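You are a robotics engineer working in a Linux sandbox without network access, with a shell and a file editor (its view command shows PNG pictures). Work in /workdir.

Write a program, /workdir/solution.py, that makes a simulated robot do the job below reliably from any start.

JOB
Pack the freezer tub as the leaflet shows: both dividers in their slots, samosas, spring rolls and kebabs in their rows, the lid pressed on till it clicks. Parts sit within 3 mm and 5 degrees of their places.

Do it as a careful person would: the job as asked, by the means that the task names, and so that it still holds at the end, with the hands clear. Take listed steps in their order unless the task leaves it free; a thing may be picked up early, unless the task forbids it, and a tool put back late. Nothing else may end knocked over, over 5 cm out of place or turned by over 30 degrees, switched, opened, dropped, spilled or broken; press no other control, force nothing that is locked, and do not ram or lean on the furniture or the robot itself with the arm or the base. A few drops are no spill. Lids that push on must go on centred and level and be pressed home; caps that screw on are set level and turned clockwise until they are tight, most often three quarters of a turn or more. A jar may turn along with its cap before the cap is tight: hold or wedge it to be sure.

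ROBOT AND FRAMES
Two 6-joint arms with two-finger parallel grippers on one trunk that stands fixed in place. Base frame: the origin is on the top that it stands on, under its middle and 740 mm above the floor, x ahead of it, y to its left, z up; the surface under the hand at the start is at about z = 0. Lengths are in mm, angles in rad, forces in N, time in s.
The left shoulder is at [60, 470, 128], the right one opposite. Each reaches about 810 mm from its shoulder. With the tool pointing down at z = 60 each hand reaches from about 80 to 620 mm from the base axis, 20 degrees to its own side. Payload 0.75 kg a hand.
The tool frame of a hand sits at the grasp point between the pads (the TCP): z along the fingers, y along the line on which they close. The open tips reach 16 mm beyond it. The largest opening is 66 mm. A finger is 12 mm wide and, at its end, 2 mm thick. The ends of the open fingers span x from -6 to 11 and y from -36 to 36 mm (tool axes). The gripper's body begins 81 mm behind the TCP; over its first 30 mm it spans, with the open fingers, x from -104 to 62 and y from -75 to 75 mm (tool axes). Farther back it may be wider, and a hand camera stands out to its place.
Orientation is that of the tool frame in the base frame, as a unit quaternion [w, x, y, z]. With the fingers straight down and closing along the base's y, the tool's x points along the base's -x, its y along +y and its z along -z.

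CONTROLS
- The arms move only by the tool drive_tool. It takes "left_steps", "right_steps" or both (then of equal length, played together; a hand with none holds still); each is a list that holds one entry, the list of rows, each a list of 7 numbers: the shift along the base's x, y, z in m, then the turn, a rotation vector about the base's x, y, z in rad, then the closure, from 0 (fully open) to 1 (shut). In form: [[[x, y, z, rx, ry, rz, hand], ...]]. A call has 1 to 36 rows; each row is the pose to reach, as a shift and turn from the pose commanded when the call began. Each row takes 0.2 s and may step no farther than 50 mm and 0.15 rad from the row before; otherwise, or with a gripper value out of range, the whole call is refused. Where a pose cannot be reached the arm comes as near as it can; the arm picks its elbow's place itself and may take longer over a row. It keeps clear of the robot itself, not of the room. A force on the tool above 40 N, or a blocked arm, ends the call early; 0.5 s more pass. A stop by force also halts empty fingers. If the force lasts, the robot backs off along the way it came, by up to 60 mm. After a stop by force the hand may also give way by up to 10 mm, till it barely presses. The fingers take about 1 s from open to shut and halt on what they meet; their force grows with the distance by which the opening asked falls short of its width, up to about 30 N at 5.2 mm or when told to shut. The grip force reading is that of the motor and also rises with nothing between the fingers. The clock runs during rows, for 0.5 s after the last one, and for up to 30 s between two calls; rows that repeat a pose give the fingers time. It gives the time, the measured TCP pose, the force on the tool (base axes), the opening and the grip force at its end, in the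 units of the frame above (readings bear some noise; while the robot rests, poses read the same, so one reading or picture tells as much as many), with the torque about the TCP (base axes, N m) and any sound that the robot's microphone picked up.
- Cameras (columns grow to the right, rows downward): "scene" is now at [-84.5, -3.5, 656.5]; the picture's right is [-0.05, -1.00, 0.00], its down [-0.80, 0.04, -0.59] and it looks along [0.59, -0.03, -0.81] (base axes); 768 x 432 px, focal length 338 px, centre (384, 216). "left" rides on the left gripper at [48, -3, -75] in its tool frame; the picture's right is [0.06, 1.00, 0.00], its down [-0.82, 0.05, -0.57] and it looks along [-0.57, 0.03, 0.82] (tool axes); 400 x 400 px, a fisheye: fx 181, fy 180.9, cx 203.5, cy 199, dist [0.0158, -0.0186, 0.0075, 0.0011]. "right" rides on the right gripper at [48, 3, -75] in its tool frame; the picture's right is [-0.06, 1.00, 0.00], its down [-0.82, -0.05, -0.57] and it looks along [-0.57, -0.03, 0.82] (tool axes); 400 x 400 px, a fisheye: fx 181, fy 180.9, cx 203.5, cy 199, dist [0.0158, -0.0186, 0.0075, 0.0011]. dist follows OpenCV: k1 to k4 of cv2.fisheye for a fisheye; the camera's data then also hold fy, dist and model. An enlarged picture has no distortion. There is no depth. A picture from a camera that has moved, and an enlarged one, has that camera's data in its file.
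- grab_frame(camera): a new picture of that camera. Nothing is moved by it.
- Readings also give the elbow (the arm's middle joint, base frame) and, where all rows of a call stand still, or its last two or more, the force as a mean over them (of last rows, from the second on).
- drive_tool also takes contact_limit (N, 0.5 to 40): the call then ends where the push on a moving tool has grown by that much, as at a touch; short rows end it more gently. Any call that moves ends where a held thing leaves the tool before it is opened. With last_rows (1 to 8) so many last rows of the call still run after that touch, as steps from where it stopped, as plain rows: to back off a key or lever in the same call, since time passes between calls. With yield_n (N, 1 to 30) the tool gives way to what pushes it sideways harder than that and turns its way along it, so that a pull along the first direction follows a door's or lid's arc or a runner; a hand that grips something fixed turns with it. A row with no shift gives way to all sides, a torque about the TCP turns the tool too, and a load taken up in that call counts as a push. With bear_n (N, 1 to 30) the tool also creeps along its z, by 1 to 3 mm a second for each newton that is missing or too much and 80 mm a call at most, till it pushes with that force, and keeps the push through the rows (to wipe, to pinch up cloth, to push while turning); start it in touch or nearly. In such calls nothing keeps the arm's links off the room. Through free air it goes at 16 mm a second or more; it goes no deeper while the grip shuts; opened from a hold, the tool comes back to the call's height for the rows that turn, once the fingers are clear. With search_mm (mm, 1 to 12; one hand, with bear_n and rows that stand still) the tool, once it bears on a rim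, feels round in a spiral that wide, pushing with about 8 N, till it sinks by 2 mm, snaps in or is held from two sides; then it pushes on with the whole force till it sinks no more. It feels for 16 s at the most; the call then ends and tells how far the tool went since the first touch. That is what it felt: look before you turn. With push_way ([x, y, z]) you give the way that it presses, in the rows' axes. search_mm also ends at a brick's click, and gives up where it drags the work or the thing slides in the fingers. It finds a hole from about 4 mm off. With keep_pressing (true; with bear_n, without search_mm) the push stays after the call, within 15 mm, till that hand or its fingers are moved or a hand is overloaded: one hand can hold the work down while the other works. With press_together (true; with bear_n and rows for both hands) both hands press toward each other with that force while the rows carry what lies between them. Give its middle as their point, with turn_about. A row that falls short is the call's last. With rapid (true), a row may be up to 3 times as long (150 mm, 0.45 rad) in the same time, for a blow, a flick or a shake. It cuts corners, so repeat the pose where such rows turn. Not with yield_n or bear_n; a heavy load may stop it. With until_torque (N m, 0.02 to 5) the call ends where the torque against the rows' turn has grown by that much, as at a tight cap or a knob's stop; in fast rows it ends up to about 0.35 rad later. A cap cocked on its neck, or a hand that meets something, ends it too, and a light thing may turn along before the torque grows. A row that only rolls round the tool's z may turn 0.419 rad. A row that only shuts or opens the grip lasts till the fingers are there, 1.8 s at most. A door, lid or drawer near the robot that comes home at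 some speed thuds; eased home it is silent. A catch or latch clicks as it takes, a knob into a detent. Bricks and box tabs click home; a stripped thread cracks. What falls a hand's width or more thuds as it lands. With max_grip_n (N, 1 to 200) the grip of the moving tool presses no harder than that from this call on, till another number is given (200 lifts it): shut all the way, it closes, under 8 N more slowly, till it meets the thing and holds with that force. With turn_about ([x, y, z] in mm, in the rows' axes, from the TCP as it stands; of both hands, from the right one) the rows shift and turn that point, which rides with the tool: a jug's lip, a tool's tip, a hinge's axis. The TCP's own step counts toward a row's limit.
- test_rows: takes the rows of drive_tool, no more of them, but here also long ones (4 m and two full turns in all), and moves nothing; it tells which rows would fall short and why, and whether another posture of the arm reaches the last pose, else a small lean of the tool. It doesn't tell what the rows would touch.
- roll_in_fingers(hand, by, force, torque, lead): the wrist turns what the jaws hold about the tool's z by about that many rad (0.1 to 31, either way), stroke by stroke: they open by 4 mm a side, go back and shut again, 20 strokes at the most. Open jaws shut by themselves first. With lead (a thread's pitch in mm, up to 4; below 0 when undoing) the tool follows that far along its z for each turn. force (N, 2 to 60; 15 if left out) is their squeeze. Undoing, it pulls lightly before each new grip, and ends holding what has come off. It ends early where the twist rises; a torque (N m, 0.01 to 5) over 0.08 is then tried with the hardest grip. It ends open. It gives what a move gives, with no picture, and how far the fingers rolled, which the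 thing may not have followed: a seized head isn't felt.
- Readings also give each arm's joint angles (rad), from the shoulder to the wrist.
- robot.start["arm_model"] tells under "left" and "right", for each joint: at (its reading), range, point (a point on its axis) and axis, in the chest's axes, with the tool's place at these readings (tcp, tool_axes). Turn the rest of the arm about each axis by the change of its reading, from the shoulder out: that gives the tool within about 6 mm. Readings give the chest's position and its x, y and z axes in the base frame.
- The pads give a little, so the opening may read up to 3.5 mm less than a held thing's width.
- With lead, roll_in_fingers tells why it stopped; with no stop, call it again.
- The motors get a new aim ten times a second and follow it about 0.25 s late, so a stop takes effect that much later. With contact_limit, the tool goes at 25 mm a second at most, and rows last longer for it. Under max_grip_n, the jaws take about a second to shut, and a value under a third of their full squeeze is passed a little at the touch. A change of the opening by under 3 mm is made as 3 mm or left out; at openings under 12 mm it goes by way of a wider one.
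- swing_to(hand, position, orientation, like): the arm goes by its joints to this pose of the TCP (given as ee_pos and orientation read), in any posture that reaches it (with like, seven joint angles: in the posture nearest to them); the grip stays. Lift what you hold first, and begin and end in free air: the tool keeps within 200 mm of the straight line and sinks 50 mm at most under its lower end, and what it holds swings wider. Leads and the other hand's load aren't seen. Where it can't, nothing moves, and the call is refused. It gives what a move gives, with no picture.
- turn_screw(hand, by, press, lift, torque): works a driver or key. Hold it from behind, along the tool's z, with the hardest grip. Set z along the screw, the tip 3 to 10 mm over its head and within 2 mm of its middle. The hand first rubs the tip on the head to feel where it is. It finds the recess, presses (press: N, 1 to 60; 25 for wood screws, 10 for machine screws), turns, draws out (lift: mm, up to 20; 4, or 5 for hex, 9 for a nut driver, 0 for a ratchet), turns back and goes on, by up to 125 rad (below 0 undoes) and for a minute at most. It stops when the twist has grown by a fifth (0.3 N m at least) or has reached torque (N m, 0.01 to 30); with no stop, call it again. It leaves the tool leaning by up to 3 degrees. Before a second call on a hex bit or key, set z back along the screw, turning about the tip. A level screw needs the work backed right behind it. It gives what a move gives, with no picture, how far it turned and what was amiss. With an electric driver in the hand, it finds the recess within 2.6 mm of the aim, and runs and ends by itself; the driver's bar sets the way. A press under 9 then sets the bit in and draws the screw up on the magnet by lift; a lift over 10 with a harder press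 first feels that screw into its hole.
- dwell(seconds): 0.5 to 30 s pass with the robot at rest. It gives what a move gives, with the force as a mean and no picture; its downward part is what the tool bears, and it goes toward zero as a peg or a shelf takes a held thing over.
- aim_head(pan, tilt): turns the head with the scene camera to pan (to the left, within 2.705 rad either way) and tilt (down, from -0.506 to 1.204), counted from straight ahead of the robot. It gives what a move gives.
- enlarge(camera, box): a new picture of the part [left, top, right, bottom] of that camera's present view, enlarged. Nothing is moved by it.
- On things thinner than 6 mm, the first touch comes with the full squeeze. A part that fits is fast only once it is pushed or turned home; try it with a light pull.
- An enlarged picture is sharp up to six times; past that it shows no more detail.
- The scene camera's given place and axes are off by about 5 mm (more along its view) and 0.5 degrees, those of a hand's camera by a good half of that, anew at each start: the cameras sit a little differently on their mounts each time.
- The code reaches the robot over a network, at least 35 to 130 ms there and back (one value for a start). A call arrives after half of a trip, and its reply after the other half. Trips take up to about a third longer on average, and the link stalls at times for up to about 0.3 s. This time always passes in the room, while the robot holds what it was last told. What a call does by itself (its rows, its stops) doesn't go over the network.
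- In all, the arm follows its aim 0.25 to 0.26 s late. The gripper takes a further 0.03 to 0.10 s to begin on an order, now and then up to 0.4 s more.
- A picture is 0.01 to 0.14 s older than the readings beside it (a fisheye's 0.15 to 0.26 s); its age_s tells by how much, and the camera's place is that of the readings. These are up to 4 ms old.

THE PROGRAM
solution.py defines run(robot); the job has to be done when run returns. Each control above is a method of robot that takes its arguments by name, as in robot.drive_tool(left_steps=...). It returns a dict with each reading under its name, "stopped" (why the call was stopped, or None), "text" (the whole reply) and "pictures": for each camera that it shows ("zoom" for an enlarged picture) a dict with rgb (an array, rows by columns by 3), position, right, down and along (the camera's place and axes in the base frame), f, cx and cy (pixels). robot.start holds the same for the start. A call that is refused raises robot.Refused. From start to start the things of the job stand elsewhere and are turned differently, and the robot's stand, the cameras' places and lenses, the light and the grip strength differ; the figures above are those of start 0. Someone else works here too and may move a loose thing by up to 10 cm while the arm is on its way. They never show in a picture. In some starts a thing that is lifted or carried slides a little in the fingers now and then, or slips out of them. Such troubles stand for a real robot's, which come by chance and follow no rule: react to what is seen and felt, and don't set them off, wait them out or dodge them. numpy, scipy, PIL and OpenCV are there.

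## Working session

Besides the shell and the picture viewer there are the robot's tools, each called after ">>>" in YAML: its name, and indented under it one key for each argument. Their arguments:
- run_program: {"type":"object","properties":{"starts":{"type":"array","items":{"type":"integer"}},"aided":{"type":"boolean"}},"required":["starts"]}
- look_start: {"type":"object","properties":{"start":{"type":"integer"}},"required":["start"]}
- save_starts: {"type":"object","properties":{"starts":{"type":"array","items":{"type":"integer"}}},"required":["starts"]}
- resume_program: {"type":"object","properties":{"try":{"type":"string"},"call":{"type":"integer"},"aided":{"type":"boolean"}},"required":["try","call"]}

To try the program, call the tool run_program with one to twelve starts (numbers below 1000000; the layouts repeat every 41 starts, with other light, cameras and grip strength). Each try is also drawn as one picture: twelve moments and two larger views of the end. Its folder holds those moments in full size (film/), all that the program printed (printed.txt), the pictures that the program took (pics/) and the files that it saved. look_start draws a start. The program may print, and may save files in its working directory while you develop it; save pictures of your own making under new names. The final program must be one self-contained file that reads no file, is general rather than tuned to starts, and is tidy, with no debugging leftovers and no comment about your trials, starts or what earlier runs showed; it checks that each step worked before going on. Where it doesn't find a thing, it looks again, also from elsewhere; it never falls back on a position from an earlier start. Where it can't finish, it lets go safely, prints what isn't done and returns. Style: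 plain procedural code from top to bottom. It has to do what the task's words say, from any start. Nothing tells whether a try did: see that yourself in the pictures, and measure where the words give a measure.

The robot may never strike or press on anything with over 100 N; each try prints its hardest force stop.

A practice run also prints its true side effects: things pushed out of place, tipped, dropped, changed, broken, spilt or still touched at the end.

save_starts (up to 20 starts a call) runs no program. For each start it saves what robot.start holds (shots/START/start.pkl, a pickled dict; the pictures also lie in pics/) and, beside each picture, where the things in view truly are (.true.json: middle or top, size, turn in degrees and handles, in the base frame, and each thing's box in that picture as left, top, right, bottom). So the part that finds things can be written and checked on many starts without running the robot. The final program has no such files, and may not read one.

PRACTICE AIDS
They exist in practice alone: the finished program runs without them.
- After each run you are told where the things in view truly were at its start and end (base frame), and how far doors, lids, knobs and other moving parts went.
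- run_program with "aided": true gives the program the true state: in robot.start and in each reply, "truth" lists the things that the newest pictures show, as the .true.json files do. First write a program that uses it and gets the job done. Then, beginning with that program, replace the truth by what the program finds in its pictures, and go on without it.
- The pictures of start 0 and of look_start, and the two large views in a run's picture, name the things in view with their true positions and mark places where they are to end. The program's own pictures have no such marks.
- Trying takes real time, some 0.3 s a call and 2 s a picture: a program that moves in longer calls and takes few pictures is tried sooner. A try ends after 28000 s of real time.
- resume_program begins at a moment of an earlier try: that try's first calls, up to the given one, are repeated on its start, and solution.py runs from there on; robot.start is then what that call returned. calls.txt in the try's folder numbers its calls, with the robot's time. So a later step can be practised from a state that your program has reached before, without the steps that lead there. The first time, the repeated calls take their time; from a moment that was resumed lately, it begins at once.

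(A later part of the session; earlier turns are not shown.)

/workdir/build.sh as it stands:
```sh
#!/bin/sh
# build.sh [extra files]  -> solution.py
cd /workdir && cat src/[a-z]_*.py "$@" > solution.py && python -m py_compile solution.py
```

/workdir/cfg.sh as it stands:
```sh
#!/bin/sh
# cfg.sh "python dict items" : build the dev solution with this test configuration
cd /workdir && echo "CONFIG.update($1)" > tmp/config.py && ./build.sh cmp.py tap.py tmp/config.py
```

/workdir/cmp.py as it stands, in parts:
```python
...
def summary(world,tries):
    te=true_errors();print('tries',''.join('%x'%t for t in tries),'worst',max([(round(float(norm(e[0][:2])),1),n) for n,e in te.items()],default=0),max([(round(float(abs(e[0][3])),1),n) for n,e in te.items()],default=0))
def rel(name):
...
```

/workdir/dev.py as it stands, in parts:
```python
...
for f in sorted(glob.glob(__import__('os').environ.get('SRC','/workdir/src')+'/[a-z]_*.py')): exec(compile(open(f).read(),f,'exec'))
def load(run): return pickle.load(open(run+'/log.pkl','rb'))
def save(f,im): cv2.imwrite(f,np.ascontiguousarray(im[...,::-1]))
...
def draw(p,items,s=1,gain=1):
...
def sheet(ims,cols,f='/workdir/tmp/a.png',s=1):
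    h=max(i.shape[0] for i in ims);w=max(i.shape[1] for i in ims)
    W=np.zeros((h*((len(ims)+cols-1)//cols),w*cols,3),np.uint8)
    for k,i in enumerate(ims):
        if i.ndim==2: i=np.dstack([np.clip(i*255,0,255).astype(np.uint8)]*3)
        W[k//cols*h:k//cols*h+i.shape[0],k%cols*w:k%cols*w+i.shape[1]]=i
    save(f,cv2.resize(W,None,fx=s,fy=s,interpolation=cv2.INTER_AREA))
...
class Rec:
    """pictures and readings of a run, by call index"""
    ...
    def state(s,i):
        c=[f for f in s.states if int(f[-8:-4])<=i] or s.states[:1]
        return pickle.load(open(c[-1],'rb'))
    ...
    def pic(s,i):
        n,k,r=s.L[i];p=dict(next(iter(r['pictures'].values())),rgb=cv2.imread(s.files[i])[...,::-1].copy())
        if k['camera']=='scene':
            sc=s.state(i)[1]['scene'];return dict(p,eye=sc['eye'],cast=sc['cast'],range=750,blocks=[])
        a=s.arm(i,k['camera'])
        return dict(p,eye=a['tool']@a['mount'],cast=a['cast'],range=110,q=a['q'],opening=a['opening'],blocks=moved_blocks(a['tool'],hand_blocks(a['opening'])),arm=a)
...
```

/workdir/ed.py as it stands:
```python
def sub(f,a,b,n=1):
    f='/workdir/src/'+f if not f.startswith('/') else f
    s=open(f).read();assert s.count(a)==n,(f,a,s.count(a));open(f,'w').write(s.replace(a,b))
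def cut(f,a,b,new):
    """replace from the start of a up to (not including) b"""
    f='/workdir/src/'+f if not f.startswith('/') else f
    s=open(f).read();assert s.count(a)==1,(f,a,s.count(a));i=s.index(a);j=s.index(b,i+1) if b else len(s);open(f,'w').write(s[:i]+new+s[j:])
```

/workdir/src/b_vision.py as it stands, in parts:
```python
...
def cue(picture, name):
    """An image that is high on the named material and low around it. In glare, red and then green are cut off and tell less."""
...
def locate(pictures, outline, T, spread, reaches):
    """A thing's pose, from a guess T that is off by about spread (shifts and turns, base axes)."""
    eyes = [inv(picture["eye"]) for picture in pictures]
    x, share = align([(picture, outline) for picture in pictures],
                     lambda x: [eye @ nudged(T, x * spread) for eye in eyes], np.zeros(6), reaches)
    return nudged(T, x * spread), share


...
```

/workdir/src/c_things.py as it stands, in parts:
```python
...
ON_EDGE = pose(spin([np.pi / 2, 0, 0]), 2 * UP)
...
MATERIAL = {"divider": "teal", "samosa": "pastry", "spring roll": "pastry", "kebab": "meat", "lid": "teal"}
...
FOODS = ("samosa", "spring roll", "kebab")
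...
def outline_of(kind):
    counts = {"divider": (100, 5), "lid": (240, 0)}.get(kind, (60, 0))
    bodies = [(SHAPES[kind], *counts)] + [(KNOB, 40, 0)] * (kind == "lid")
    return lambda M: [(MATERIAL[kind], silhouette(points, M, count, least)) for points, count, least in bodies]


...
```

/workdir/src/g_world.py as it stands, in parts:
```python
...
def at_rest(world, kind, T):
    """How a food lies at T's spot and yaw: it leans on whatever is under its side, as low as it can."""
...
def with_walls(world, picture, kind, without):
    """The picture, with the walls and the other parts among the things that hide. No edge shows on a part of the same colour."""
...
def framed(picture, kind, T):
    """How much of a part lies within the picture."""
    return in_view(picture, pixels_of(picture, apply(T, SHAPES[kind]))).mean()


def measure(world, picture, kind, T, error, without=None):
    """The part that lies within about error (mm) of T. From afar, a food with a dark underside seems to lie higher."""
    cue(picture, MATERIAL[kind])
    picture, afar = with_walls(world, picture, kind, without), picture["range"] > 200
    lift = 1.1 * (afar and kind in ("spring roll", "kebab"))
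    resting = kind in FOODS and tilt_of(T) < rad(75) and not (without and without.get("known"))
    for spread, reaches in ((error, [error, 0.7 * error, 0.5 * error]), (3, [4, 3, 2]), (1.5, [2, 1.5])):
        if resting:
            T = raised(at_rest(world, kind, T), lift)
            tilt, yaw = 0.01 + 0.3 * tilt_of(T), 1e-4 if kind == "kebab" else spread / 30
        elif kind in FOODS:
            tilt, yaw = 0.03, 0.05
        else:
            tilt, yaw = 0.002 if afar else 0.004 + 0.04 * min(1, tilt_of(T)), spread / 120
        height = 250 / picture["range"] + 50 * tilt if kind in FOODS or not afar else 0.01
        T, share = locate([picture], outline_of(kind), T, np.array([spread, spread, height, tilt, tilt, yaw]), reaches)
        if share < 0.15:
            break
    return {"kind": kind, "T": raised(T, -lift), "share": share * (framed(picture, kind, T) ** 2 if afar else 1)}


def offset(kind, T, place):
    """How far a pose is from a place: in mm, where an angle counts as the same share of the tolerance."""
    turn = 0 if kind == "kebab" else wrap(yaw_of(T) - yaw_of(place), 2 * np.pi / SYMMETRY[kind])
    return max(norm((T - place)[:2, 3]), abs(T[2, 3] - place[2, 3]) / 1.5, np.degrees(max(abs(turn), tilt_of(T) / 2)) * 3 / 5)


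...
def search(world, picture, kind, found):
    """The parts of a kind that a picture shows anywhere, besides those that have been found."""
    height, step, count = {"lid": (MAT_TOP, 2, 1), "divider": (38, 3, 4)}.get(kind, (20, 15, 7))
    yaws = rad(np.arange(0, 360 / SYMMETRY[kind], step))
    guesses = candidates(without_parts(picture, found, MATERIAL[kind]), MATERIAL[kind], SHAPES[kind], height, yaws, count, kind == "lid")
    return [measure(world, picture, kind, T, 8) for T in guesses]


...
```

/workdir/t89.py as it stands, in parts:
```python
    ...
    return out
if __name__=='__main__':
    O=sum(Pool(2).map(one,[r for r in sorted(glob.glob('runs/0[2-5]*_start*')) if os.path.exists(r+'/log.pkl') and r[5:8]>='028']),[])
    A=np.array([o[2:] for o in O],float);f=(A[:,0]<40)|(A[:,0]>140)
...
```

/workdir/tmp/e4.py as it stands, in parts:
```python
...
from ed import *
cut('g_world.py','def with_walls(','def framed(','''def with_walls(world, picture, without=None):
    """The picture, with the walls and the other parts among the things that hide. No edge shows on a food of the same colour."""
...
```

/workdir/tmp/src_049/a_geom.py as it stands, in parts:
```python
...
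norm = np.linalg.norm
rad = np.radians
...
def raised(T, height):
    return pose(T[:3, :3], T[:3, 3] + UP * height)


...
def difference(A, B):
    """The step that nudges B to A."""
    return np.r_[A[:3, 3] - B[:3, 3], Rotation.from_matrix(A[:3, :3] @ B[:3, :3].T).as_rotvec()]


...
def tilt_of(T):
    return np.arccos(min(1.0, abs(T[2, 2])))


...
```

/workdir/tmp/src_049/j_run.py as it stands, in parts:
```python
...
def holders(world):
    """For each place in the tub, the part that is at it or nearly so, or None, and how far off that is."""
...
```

```bash
cd /workdir && ./nt.sh 051 68 "" 200 | sed -n '1,36p;58,75p'; echo; grep -h -A5 "push 1" runs/04[349]_start*/notes.txt runs/050*/notes.txt | grep -c pushed;  grep -h "push 1" runs/04[349]_start*/notes.txt runs/050*/notes.txt | wc -l; cat src/e_motion.py
```

```text
 3 MOVE 2 samosa right from [477.8 -10.3 26.9] cost 1.61 drop None lean [24 24.7] w 0 push -1 None
 6 seen 0.97 [0.8 -0.8 1.8 -0.1 0 -0.9]
 7 tub 0.98 [0.7 -1 1 -0.2 -0.2 -0.2]
 11 again 1 [0.6 0.2 -0.1 -0.1 0.2 -0.3]
 15 approach [0.6 -0.3 -0.1 0.1 0.1 -0.2]
 18 pushed [-0.2 0.1 1.9 -0.2 -0.3 0]
 28 = 2 true [-16.4 -1.2 0.5 0] 0 scene [-16.8 -1 0.5 0.6] 0.92
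 28 MOVE 2 samosa right from [459.5 -12.3 27] cost 7.69 drop None lean [16 16.8] w 0 push 1 -1
 31 seen 0.97 [0.3 -0.3 1.8 0.2 0.4 -0.2]
 32 tub 0.98 [-0.5 -1.8 1.2 0.1 -0.3 -0.2]
 36 again 1 [-0.9 -0.2 0.5 0.2 0.6 0.1]
 40 approach [0.6 0.3 0.1 0 0 0.2]
 44 pushed [-0.1 -0.1 0.8 -0.4 -0.3 -0.1]
 54 = 2 true [-1.5 -1.1 0.5 1] 0 scene [-2.3 -0.5 0.4 2.3] 0.9
 54 MOVE 2 samosa right from [474 -11.8 26.9] cost 1.36 drop None lean [16 16.6] w 0 push 1 1.32
 57 seen 0.97 [-0.3 -0.7 2.1 -0.1 0.1 -1.1]
 58 tub 0.99 [0.1 -1.4 0.8 0 -0.2 -0.1]
 61 again 0.08 [-0.7 -0.3 -1.7 -0.1 0.6 0.1]
 79 inspect 0.99 resting [473.8 -12.1 28.2] [-118.7 0.2] [[470 -24 27] 151 0]
 82 = 2 true [-1.5 -1.1 0.5 1] 0 scene [-2.3 -0.6 0.4 2] 0.92
 82 MOVE 2 samosa right from [474 -11.9 26.9] cost 3.45 drop None lean [24 24.7] w 0 push 1 1.29
 85 seen 1 [-0.7 -0.7 2.3 0 0 -0.9]
 86 tub 0.99 [0.3 -1.5 0.5 -0.1 -0.3 -0.2]
 90 again 0.17 [-2.8 -0.3 -3.4 -0.1 0.7 1.5]
 108 inspect 0.99 resting [473.6 -12.3 28] [-118.7 0.2] [[470 -24 27] 151 0]
 111 = 2 true [-1.5 -1.1 0.5 1] 0 scene [-2.3 -0.6 0.4 2.1] 0.9
 111 MOVE 2 samosa right from [473.9 -11.8 26.9] cost 5.81 drop None lean [30 30.6] w 0 push 1 1.34
 114 seen 0.73 [-0.8 -0.8 2.2 0.1 0.4 -0.5]
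 115 tub 0.97 [1.4 -1.6 0.8 -0.1 -0.4 -0.2]
 118 again 0.17 [-2.7 0 -3.4 0 0.6 -0.6]
 136 inspect 1 resting [473.5 -12.2 28.3] [-118.8 0.2] [[470 -24 27] 151 0]
 139 = 2 true [-1.5 -1.1 0.5 1] 0 scene [-2.3 -0.6 0.4 2.1] 0.92
 139 MOVE 8 spring roll left from [585.7 155.2 11.3] cost 9.41 drop 2.5 lean [25.2 25.2] w 27
 142 seen 0.12 [-6.6 -1.7 -3.5 0 0 0.5]
 142 on edge
 149 MOVE 8 spring roll left from [585.7 155.2 13.3] cost 15.74 drop 2 lean [79.5 46.9] w 24 aside
 229 = 2 true [2.4 -1 0.5 2] 0 scene [1.8 -0.6 0.4 3] 0.9

40
42


# ---------------------------------------------------------------- moving an arm
# The joints are soft and stick: one moves only while its command leads it by a certain angle.
# So each row carries that lead, and what is still missing after a move is learnt as a "trim".

FULL_OPENING = 66.0


def take_reading(arm, reply):
    name = arm["name"]
    w, x, y, z = reply[name + "_orientation"]
    read = pose(Rotation.from_quat([x, y, z, w]).as_matrix(), reply[name + "_ee_pos"])
    q = np.array(reply[name + "_joint angles"])[[0, 1, 3, 4, 5, 6]] * joint_signs(name)
    arm["q"] = q + np.linalg.lstsq(jacobian(name, q), difference(read, forward(name, q)), rcond=1e-5)[0]
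    arm["tool"] = true_pose(arm, arm["q"])
    arm["opening"] = reply[name + "_gripper_width"]
    arm["force"] = np.array(reply[name + "_force"])


def joint_signs(name):
    return np.array([-SIDE[name], 1, 1, -SIDE[name], 1, -SIDE[name]])


def lead(q, ways):
    """How far the command must lie from joints that are to move these ways (1 or -1), or to rest (0)."""
    reach = (UPPER_ARM @ about_y(q[1])[0] + FOREARM * np.sin(q[1] + q[2])) / 500
    sag = np.array([0, -2.5 - 15 * reach, -8, 0, 0, 0])
    friction = np.array([2.4, 6 + 6 * reach, 7, 2, 2.8, 1.5])
    return (sag + ways * friction) / 1000


def swing(robot, arm, T):
    """Go to a pose in free air, in the usual posture; the command is known exactly after it."""
    q = joints_for(arm, T)
    command = forward(arm["name"], q + lead(q, 0))
    x, y, z, w = Rotation.from_matrix(command[:3, :3]).as_quat()
    like = np.insert(q * joint_signs(arm["name"]), 2, 0)
    reply = robot.swing_to(hand=arm["name"], position=command[:3, 3].tolist(), orientation=[w, x, y, z], like=like.tolist())
    take_reading(arm, reply)
    arm["command"], arm["reply"], arm["stopped"] = command, reply, reply["stopped"]


def send(robot, arm, commands, **options):
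    """Play commanded poses as rows, in as many calls as it takes. False if the robot stopped or fell short."""
    rows = []
    for command in commands:
        last = rows[-1] if rows else arm["command"]
        step = difference(command, last)
        parts = int(max(norm(step[:3]) / 45, norm(step[3:]) / 0.14)) + 1
        rows += [nudged(last, step * (part + 1) / parts) for part in range(parts)]
    for first in range(0, len(rows), 20):
        batch = rows[first:first + 20]
        steps = [[*(difference(command, arm["command"]) * [1e-3, 1e-3, 1e-3, 1, 1, 1]).tolist(), float(arm["closure"])]
                 for command in batch]
        reply = robot.drive_tool(**{arm["name"] + "_steps": [steps]}, **options)
        take_reading(arm, reply)
        arm["command"], arm["reply"] = batch[-1], reply
        arm["heard"] += reply.get("heard") or ""
        if reply["stopped"]:
            arm["command"], arm["stopped"] = forward(arm["name"], arm["q"]), reply["stopped"]
        if reply["stopped"] or "out of reach" in reply["text"]:
            note("   SHORT", [v for k, v in reply.items() if "reach" in k])  #D
            return False
    return True


def follow(robot, arm, path, **options):
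    """Lead the joints through a list of angles and rest on the last. An arm that was stopped stays so till that is cleared."""
    if arm["stopped"] or not np.isfinite(path).all():
        return False
    last, joints, aims = arm["q"], np.arange(6), []
    for q in path:
        ways = np.sign(q - last).astype(int) * (np.abs(q - last) > 3e-4)
        aims.append(q + lead(q, ways) + arm["trim"][ways, joints])
        last = q
    jog = np.array([0, 0.004, 0, 0, 0, 0]) * (ways[1] == 0)
    aims += [aims[-1] + jog, aims[-1] - jog, last + lead(last, 0)]
    done = send(robot, arm, [forward(arm["name"], aim) for aim in aims], **options)
    if done and np.abs(last - arm["q"]).max() < 0.015:
        arm["trim"][ways, joints] += 0.5 * (last - arm["q"]).clip(-0.005, 0.005) * (ways != 0)
        arm["trim"] = arm["trim"].clip(-0.008, 0.008)
    return done


def straight(arm, T, step=12.0, start=None):
    """Joint angles along the straight line to T; the last steps are short."""
    start = arm["tool"] if start is None else start
    way = difference(T, start)
    count = int(max(norm(way[:3]) / step, norm(way[3:]) / 0.08)) + 1
    shares = np.r_[np.arange(1, count), count - 0.4, count] / count
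    return [joints_for(arm, nudged(start, way * share)) for share in shares]


def within_reach(arm, T, span=575):
    """T, drawn toward the shoulder as far as the arm's length demands."""
    wrist = T[:3, 3] - T[:3, 2] * HAND - SHOULDER[arm["name"]] - arm["errors"][12:]
    allowed = np.sqrt(span ** 2 - wrist[2] ** 2) / norm(wrist[:2])
    return nudged(T, np.r_[wrist[:2] * min(0, allowed - 1), 0, 0, 0, 0])


def across(arm, start, end):
    """Joint angles along the straight line between two poses; the tool turns the way that its joints allow."""
    first, last = joints_for(arm, start), joints_for(arm, end)
    if not np.isfinite(last - first).all():
        return [last - first]
    count = int(max(np.abs(last - first) / [0.08, 0.08, 0.1, 0.12, 0.12, 0.12])) + 2
    path = []
    for share in np.arange(1, count + 1) / count:
        T = true_pose(arm, first + share * (last - first))
        path.append(joints_for(arm, within_reach(arm, pose(T[:3, :3], (start + share * (end - start))[:3, 3]), 592)))
    return path


def travel(robot, arm, T, height=110):
    start, end = (within_reach(arm, raised(P, max(0, height - P[2, 3])), 592) for P in (arm["tool"], T))
    path = straight(arm, start, 25) + across(arm, start, end)
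    return follow(robot, arm, path + (straight(arm, T, 20, end) if end[2, 3] > T[2, 3] else []))


def settle(robot, arm, T, close=0.5, level=1.0, tries=5):
    """Bring the tool to T: to within close (mm) sideways and level in height. The wrist makes the finest moves."""
    for _ in range(tries):
        miss = difference(T, arm["tool"])
        if norm(miss[:2]) < close and abs(miss[2]) < level and abs(miss[5]) < 0.005 and norm(miss[3:5]) < 0.015:
            return True
        slopes = jacobian(arm["name"], arm["q"] + arm["errors"][:6])
        step = np.r_[0, 0, 0, np.linalg.solve(slopes[[0, 1, 5], 3:], miss[[0, 1, 5]])]
        left = miss - slopes @ step
        if abs(left[2]) > level or norm(left[3:5]) > 0.012:
            step = joints_for(arm, T) - arm["q"]
        if not follow(robot, arm, [arm["q"] + step * (np.abs(step) > 8e-4)]):
            break
    return norm(difference(T, arm["tool"])[:3]) < 2 * max(close, level)


def wriggle(robot, arm, tool, top, bottom, radius, turns):
    """Sink from one height above a pose to another, while the wrist leads the tool round in circles and twists it."""
    path = []
    for share in np.arange(1, 8 * turns + 1) / (8 * turns):
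        q, angle = joints_for(arm, raised(tool, top + share * (bottom - top))), 2 * np.pi * turns * share
        circle = radius * min(1, turns * share) * np.array([np.cos(angle), np.sin(angle), 0.004 * np.sin(0.6 * angle)])
        path.append(q + np.r_[0, 0, 0, np.linalg.solve(jacobian(arm["name"], q)[[0, 1, 5], 3:], circle)])
    return follow(robot, arm, path + [joints_for(arm, raised(tool, bottom))])


def holding(arm):
    asked = FULL_OPENING * (1 - arm["closure"])
    return arm["opening"] > (asked + 4 if asked else 0.8)


def set_opening(robot, arm, opening, force=200, rows=1):
    arm["closure"], arm["stopped"] = 1 - opening / FULL_OPENING, None
    send(robot, arm, [arm["command"]] * rows, max_grip_n=force)


# ---------------------------------------------------------------- taking pictures

def hand_picture(robot, arm, box=None):
    reply = robot.enlarge(camera=arm["name"], box=box) if box else robot.grab_frame(camera=arm["name"])
    return dict(next(iter(reply["pictures"].values())), eye=arm["tool"] @ arm["mount"], cast=arm["cast"], range=110,
                q=arm["q"], opening=arm["opening"], blocks=moved_blocks(arm["tool"], hand_blocks(arm["opening"])))


def box_around(picture, points, least=0):
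    """The part of a camera's view that shows these points."""
    pixels = pixels_of(picture, points)
    middle, half = (pixels.max(0) + pixels.min(0)) / 2, np.maximum(np.ptp(pixels, axis=0), least) / 2
    size = np.array(picture["rgb"].shape[1::-1])
    return [int(value) for value in np.r_[(middle - half).clip(0, size - 30), (middle + half).clip(30, size)]]


def close_up(robot, arm, points):
    return hand_picture(robot, arm, box_around(dict(arm["lens"], eye=arm["tool"] @ arm["mount"]), points))


def scene_picture(robot, scene, points):
    zoom = robot.enlarge(camera="scene", box=box_around(scene, points))["pictures"]["zoom"]
    return dict(zoom, eye=scene["eye"], cast=scene["cast"], range=750, blocks=[])
```

```bash
cd /workdir && python - <<'EOF'
from dev import *
fs=['v0036_again','v0057_seen','v0061_again','v0090_again','v0118_again']
ims=[cv2.resize(cv2.imread('runs/051_start68/%s.jpg'%f)[...,::-1],(360,360)) for f in fs]
R=Rec('runs/051_start68')
for i in (36,57,61,90,118):
    p=R.pic(i);ims.append(cv2.resize(cue(p,'pastry'),(360,360)));print(p['rgb'].shape,p['f'],p['rgb'].mean((0,1)))
sheet(ims,5)
EOF
for f in runs/0[3-5]*/notes.txt; do awk -v f=$f '/MOVE/{m=$3" "$4" "$(NF-2)} /again/{if($3<0.45) print f,$1,m,$3}' $f; done | sed 's/runs.//; s/.notes.txt//' | tail -40
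```

```text
(400, 400, 3) 569.6 [100.41  95.61  85.43]
(432, 768, 3) 500.8 [111.4  104.37  87.01]
(400, 400, 3) 566.3 [90.62 86.02 76.66]
(400, 400, 3) 575.0 [92.4  87.45 77.72]
(400, 400, 3) 577.2 [97.39 91.9  81.36]
030_start44 463 5 spring w 0.0
030_start48 559 4 samosa [-1. 0.43
030_start49 213 2 samosa push 0.22
049_start64 209 2 samosa push 0.17
049_start70 212 2 samosa push 0.41
049_start70 238 2 samosa push 0.14
050_start68 215 2 samosa push 0.32
051_start68 61 2 samosa push 0.08
051_start68 90 2 samosa push 0.17
051_start68 118 2 samosa push 0.17
```

View /workdir/tmp/a.png

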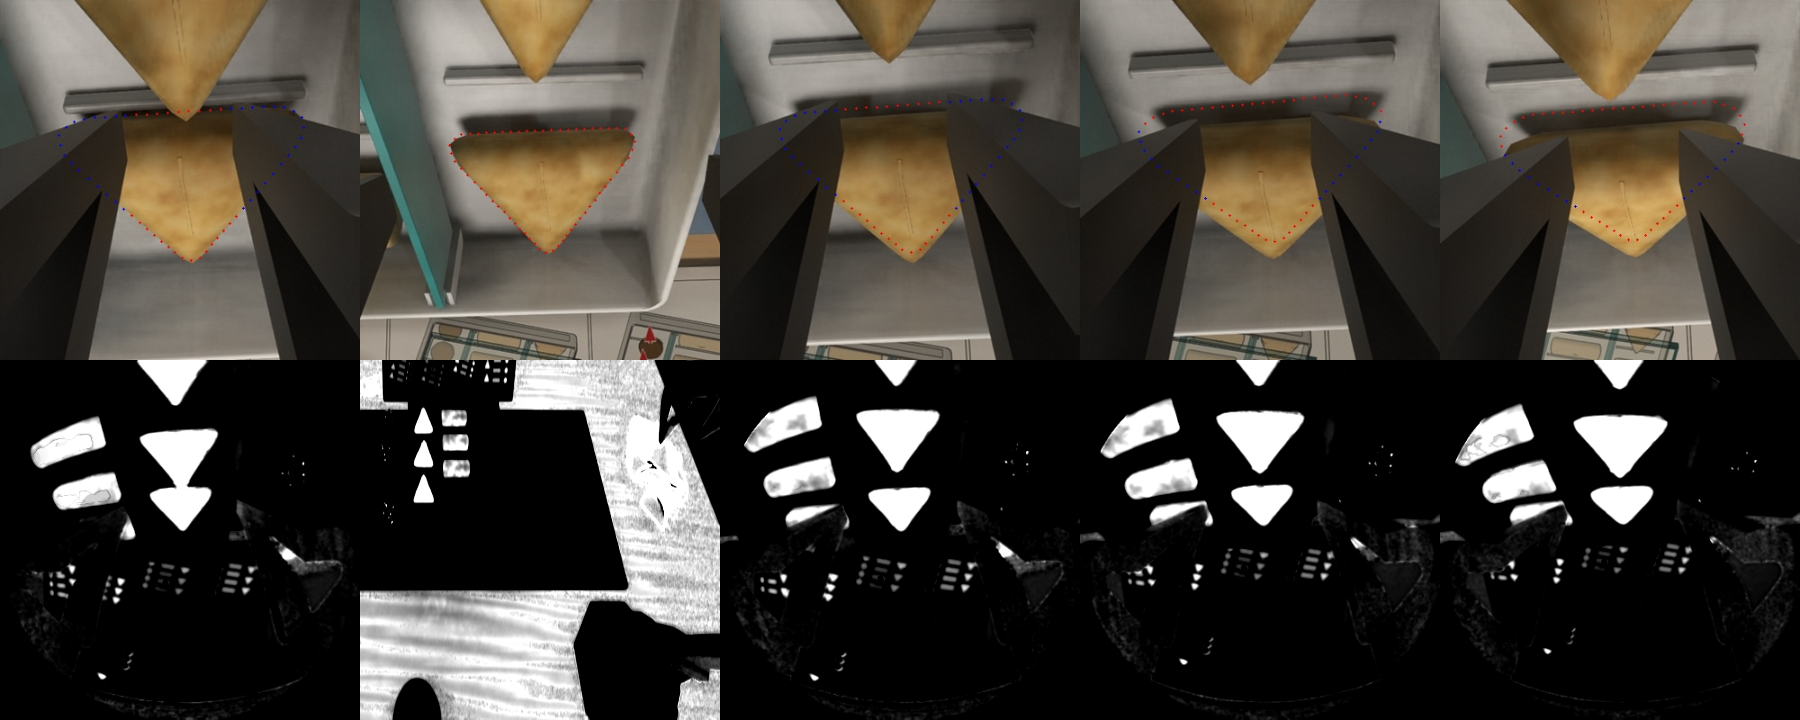

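```bash
cd /workdir && cat > t92.py <<'EOF'
exec(open('/workdir/dev.py').read())
def note(*a): pass
R=Rec('runs/051_start68')
R.files={i:f for i in R.files for f in glob.glob('runs/051_start68/pics/%03d_*.png'%(i+454))}
ims=[]
for a,b in((57,61),(85,90),(114,118)):
    world=R.state(a)[1];part=holders(world)[2][0]
    s=measure(world,R.pic(a),'samosa',part['T'],9,part);T=s['T']
    p=R.pic(b);q=with_walls(world,p,'samosa',part)
    T0=at_rest(world,'samosa',T)
    print('seen',s['share'],difference(T,part['T'])[:3],'rest',difference(T0,T)*[1,1,1,57,57,57])
    for G in (T,T0):
        f,sh=locate([q],outline_of('samosa'),G,np.array([4,4,2.8,.01,.01,.13]),[4,2.8,2]);print('  ',sh,difference(f,T)*[1,1,1,57,57,57])
    ims+=[draw(q,[(outline_of('samosa'),T)]),draw(q,[(outline_of('samosa'),T0)]),cue(p,'pastry')]
sheet(ims,6,s=.75)
EOF
python t92.py
```

```text
Traceback (most recent call last):
  File "/workdir/t92.py", line 8, in <module>
    s=measure(world,R.pic(a),'samosa',part['T'],9,part);T=s['T']
                    ~~~~~^^^
  File "<string>", line 51, in pic
KeyError: 57
```

View /workdir/tmp/a.png

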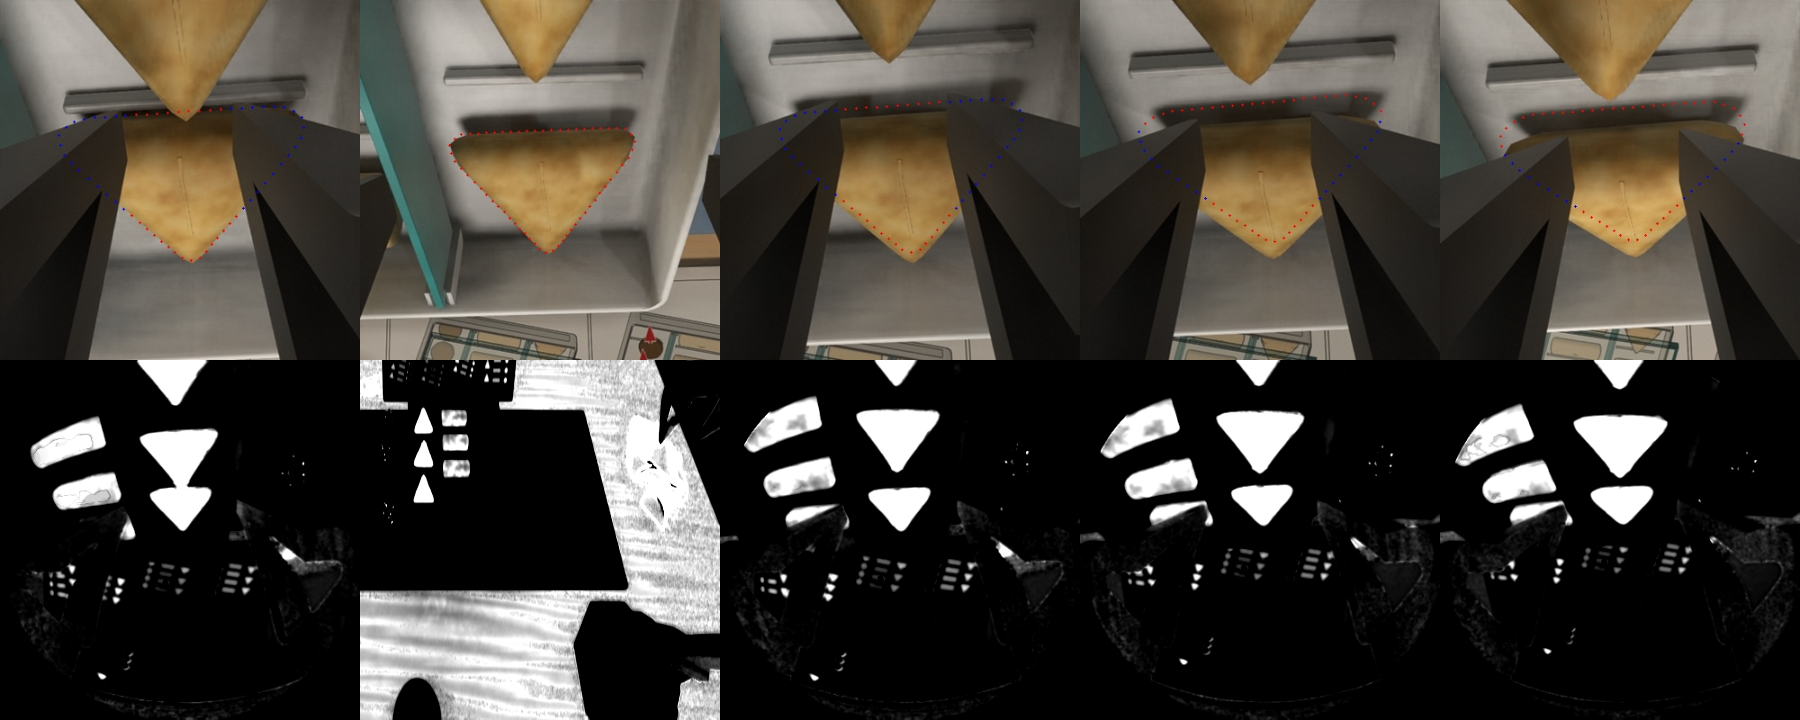

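```bash
cd /workdir && ls runs/051_start68/pics/*.png | wc -l; ls runs/051_start68/pics/*.png | xargs -n1 basename | sort -n | head -14 | tr '\n' ' '; python - <<'EOF'
s=open('/workdir/t92.py').read()
s=s.replace("R.files={i:f for i in R.files for f in glob.glob('runs/051_start68/pics/%03d_*.png'%(i+454))}",
"fs=sorted(glob.glob('runs/051_start68/pics/*.png'),key=lambda f:int(f.split('/')[-1].split('_')[0]));ks=[i for i,l in enumerate(R.L) if i and l[2].get('pictures')];R.files=dict(zip(ks,fs[-len(ks):]))")
open('/workdir/t92.py','w').write(s)
EOF
python t92.py && cp tmp/a.png tmp/b.png
```

```text
76
503_zoom.png 504_zoom.png 505_zoom.png 506_zoom.png 509_zoom.png 510_right.png 515_zoom.png 530_zoom.png 531_zoom.png 532_zoom.png 535_zoom.png 536_right.png 540_zoom.png 557_zoom.png seen 0.9666666666666667 [-0.33 -0.73  2.06] rest [ 0.    0.   -2.46 -0.03  0.49  0.  ]
   0.9565217391304348 [-1.05 -0.27  1.6  -0.01 -0.03  0.29]
   1.0 [-0.82 -0.34  1.49 -0.05  0.36  0.62]
seen 1.0 [-0.66 -0.66  2.32] rest [ 0.    0.   -2.73 -0.    0.61  0.  ]
   0.9565217391304348 [-2.17 -0.27  1.55 -0.02 -0.08  0.58]
   0.9565217391304348 [-2.53 -0.31  1.79 -0.03  0.4   0.68]
seen 0.7333333333333333 [-0.78 -0.78  2.18] rest [ 0.    0.   -2.59 -0.11  0.22 -0.  ]
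   0.8518518518518519 [-2.27 -0.2   1.92  0.06 -0.14 -0.  ]
   0.9230769230769231 [-2.33 -0.09  1.92 -0.03 -0.02 -0.49]
```

```bash
cd /workdir && cp src/g_world.py tmp/g_old.py && python - <<'EOF'
from ed import *
cut("g_world.py","def measure(","def offset(",'''def measure(world, picture, kind, T, error, without=None):
    """The part that lies within about error (mm) of T. From afar, a food with a dark underside seems to lie higher.

    A food is taken to rest on what is under it; a hand's camera goes by that only at first, as its arm misjudges heights.
    """
    cue(picture, MATERIAL[kind])
    picture, afar = with_walls(world, picture, kind, without), picture["range"] > 200
    lift = 1.1 * (afar and kind in ("spring roll", "kebab"))
    resting = kind in FOODS and tilt_of(T) < rad(75) and not (without and without.get("known"))
    for spread, reaches in ((error, [error, 0.7 * error, 0.5 * error]), (3, [4, 3, 2]), (1.5, [2, 1.5])):
        if resting:
            rest = at_rest(world, kind, T)
            T = raised(rest, lift if afar or spread == error else (T - rest)[2, 3])
            tilt, yaw = 0.01 + 0.3 * tilt_of(T), 1e-4 if kind == "kebab" else spread / 30
        elif kind in FOODS:
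            tilt, yaw = 0.03, 0.05
        else:
            tilt, yaw = 0.002 if afar else 0.004 + 0.04 * min(1, tilt_of(T)), spread / 120
        height = 250 / picture["range"] + 50 * tilt if kind in FOODS or not afar else 0.01
        T, share = locate([picture], outline_of(kind), T, np.array([spread, spread, height, tilt, tilt, yaw]), reaches)
        if share < 0.15:
            break
    return {"kind": kind, "T": raised(T, -lift), "share": share * (framed(picture, kind, T) ** 2 if afar else 1)}


''')
EOF
grep -n "measure(" src/*.py | cut -c1-170
cat > t93.py <<'EOF'
exec(open('/workdir/dev.py').read())
import re,os
from multiprocessing import Pool
def note(*a): pass
new=measure
s=open('tmp/g_old.py').read();exec(s[s.index('def measure('):s.index('def offset(')]);old=measure
def one(r):
    try: R=Rec(r)
    except Exception: return []
    out=[];start=None
    for i,t in R.notes:
        if t.startswith('MOVE'):
            m=re.search(r'(samosa|spring roll|kebab) \w+ from \[(.*?)\]',t);start=np.array(m.group(2).split(),float) if m else None
            if m: kind=m.group(1)
        w=t.split()[0]
        if start is not None and w in('seen','again'):
            k=max(k for k in R.files if k<=i);p=R.pic(k);world=R.state(k)[1]
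            part=min(world['parts'],key=lambda q:norm(q['T'][:3,3]-start))
            if w=='seen': G=[part['T']]*2
            F=[f(world,p,kind,g,9 if w=='seen' else 4,part) for f,g in zip((old,new),G)]
            e=[]
            if kind=='spring roll' and w=='seen' and tilt_of(part['T'])<rad(15): e=[new(world,p,kind,F[1]['T']@ON_EDGE,4,part)['share']]
            out.append((r[5:],i,w,kind,F[0]['share'],F[1]['share'],*(F[1]['T']-F[0]['T'])[:3,3],norm((F[0]['T']-G[0])[:2,3]),norm((F[1]['T']-G[1])[:2,3]),(e+[0])[0]))
            G=[f['T'] for f in F]
    return out
if __name__=='__main__':
    O=sum(Pool(2).map(one,[r for r in sorted(glob.glob('runs/0[45]*_start*')) if os.path.exists(r+'/log.pkl') and '043'<=r[5:8]<='050']),[])
    for w in('seen','again'):
        A=np.array([o[4:] for o in O if o[2]==w]);ok=A[:,:2].min(1)>.55
        print(w,len(A),'old',np.percentile(A[:,0],[1,2,5,50]),'new',np.percentile(A[:,1],[1,2,5,50]),'diff mean',A[ok,2:5].mean(0),'99%',np.percentile(abs(A[ok,2:5]),99,axis=0),'moved',np.percentile(A[ok,5:7],[99,100],axis=0).ravel())
    for o in O:
        if abs(o[4]-o[5])>.2 or (o[-1]>.75 and o[-1]>o[5]+.05): print(*o[:4],np.array(o[4:]))
EOF
time python t93.py
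```

```text
src/g_world.py:68:def measure(world, picture, kind, T, error, without=None):
src/g_world.py:141:    return [measure(world, picture, kind, T, 8) for T in guesses]
src/g_world.py:235:            found = distinct(found + [part | measure(world, picture, part["kind"], part["T"], 4)])
src/i_act.py:24:    seen = measure(world, picture, part["kind"], T, 9, part)
src/i_act.py:27:        if measure(world, picture, "spring roll", seen["T"] @ ON_EDGE, 4, part)["share"] > max(0.75, seen["share"] + 0.2):
src/i_act.py:45:    seen = measure(world, picture, part["kind"], T, 4, part)
src/j_run.py:94:    lid = measure(world, tub_picture(robot, world["scene"], world["tub"]), "lid", world["tub"] @ PLACES[-1][1], 4)
seen 544 old [0.01 0.19 0.83 0.98] new [0.01 0.63 0.85 0.98] diff mean [-0.01 -0.02 -0.03] 99% [0.18 0.2  0.31] moved [ 4.87  4.86  9.31 11.38]
again 531 old [0.49 0.67 0.83 1.  ] new [0.8  0.83 0.87 1.  ] diff mean [-0.02 -0.    0.02] 99% [0.71 0.22 0.96] moved [1.91 1.97 2.56 2.49]
043_start304 487 again kebab [ 0.63  0.88  0.09 -0.21  0.46  1.94  1.79  0.  ]
044_start336 504 seen kebab [ 0.52  0.92 -0.53 -1.68  2.8   2.01  2.79  0.  ]
044_start336 507 again kebab [ 0.43  0.97 -0.26 -1.05  2.1   0.08  0.75  0.  ]
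044_start423 467 seen kebab [ 0.47  0.88  1.57 -0.26  0.89  1.38  1.27  0.  ]
049_start64 173 seen samosa [ 0.67  0.98  2.17 -1.46  4.55  2.47  1.66  0.  ]
049_start64 178 again samosa [ 0.67  0.98  2.11 -1.25  3.82  1.26  1.4   0.  ]
049_start64 209 again samosa [ 0.17  1.   -1.08 -0.04  4.32  0.55  1.48  0.  ]
049_start64 687 seen kebab [ 0.2   0.95 -0.1  -1.36  4.53  1.43  1.56  0.  ]
049_start69 303 again samosa [ 0.67  1.   -0.36 -1.13  0.89  2.56  2.49  0.  ]
049_start70 212 again samosa [ 0.41  0.96 -0.77 -1.23  2.82  2.23  2.62  0.  ]
049_start70 238 again samosa [ 0.14  0.96 -0.8  -0.13  4.11  1.97  2.65  0.  ]
049_start70 267 again samosa [ 0.79  1.   -0.77  0.13  1.08  0.99  1.67  0.  ]
050_start111 199 again samosa [ 0.67  1.   -0.77 -0.44  0.97  0.93  1.69  0.  ]
050_start67 242 again samosa [ 0.52  0.92 -0.67 -0.99  1.83  1.21  1.4   0.  ]
050_start68 189 again samosa [ 0.48  1.    0.24 -2.03  2.64  2.36  0.89  0.  ]
050_start68 215 again samosa [ 0.32  1.   -0.87 -0.22  1.3   1.16  1.84  0.  ]
050_start68 457 seen spring roll [  0.57   0.72  -0.05  -7.71 -18.65   7.34  11.38   0.98]
050_start68 486 seen spring roll [  0.57   0.85  -0.52   0.15 -18.25   3.38   3.9    1.  ]
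050_start68 489 again spring roll [  0.57   0.87   0.46   0.1  -18.52   0.94   0.91   0.  ]
real	0m49.904s
user	1m30.075s
sys	0m1.501s
```

```bash
cd /workdir && python - <<'EOF'
from ed import *
sub("g_world.py","else (T - rest)[2, 3])","else np.clip((T - rest)[2, 3], -3, 4))")
sub("g_world.py","a hand's camera goes by that only at first, as its arm misjudges heights.","to a hand's camera it may seem a little higher or lower.")
sub("i_act.py",'''seen["T"] @ ON_EDGE, 4, part)''','''T @ ON_EDGE, 9, part)''')
s=open('t93.py').read().replace("F[1]['T']@ON_EDGE,4,part","G[1]@ON_EDGE,9,part").replace("'043'<=r[5:8]<='050'","'028'<=r[5:8]<='050'").replace("runs/0[45]*","runs/0[2-5]*").replace("if abs(o[4]-o[5])>.2 or","if o[4]-o[5]>.12 or")
open('t93.py','w').write(s)
EOF
time python t93.py
```

```text
seen 1284 old [0.03 0.5  0.79 0.98] new [0.03 0.5  0.81 0.98] diff mean [-0.01 -0.    0.04] 99% [0.2  0.26 0.35] moved [5.96 5.96 9.31 9.31]
again 1245 old [0.56 0.65 0.8  0.98] new [0.63 0.74 0.84 1.  ] diff mean [-0.02  0.    0.04] 99% [0.61 0.22 0.85] moved [2.27 2.26 4.68 4.68]
035_start130 290 again samosa [ 1.    0.88  0.63  0.08 -0.07  4.58  3.89  0.  ]
050_start68 457 seen spring roll [ 0.57  0.38 -0.14 -3.55 -5.05  7.34  8.69  0.98]
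050_start68 486 seen spring roll [ 0.57  0.5  -0.04  0.05 -6.16  3.38  3.44  1.  ]
real	1m51.813s
user	3m14.198s
sys	0m2.418s
```

```bash
cd /workdir && python - <<'EOF'
s=open('cmp.py').read()
a="max([(round(float(abs(e[0][3])),1),n) for n,e in te.items()],default=0))"
assert s.count(a)==1
open('cmp.py','w').write(s.replace(a,a[:-1]+",'tilts',{n:e[1] for n,e in te.items() if e[1]>1})"))
EOF
./cfg.sh "drop={},stop=99"
```

```text
(no output)
```

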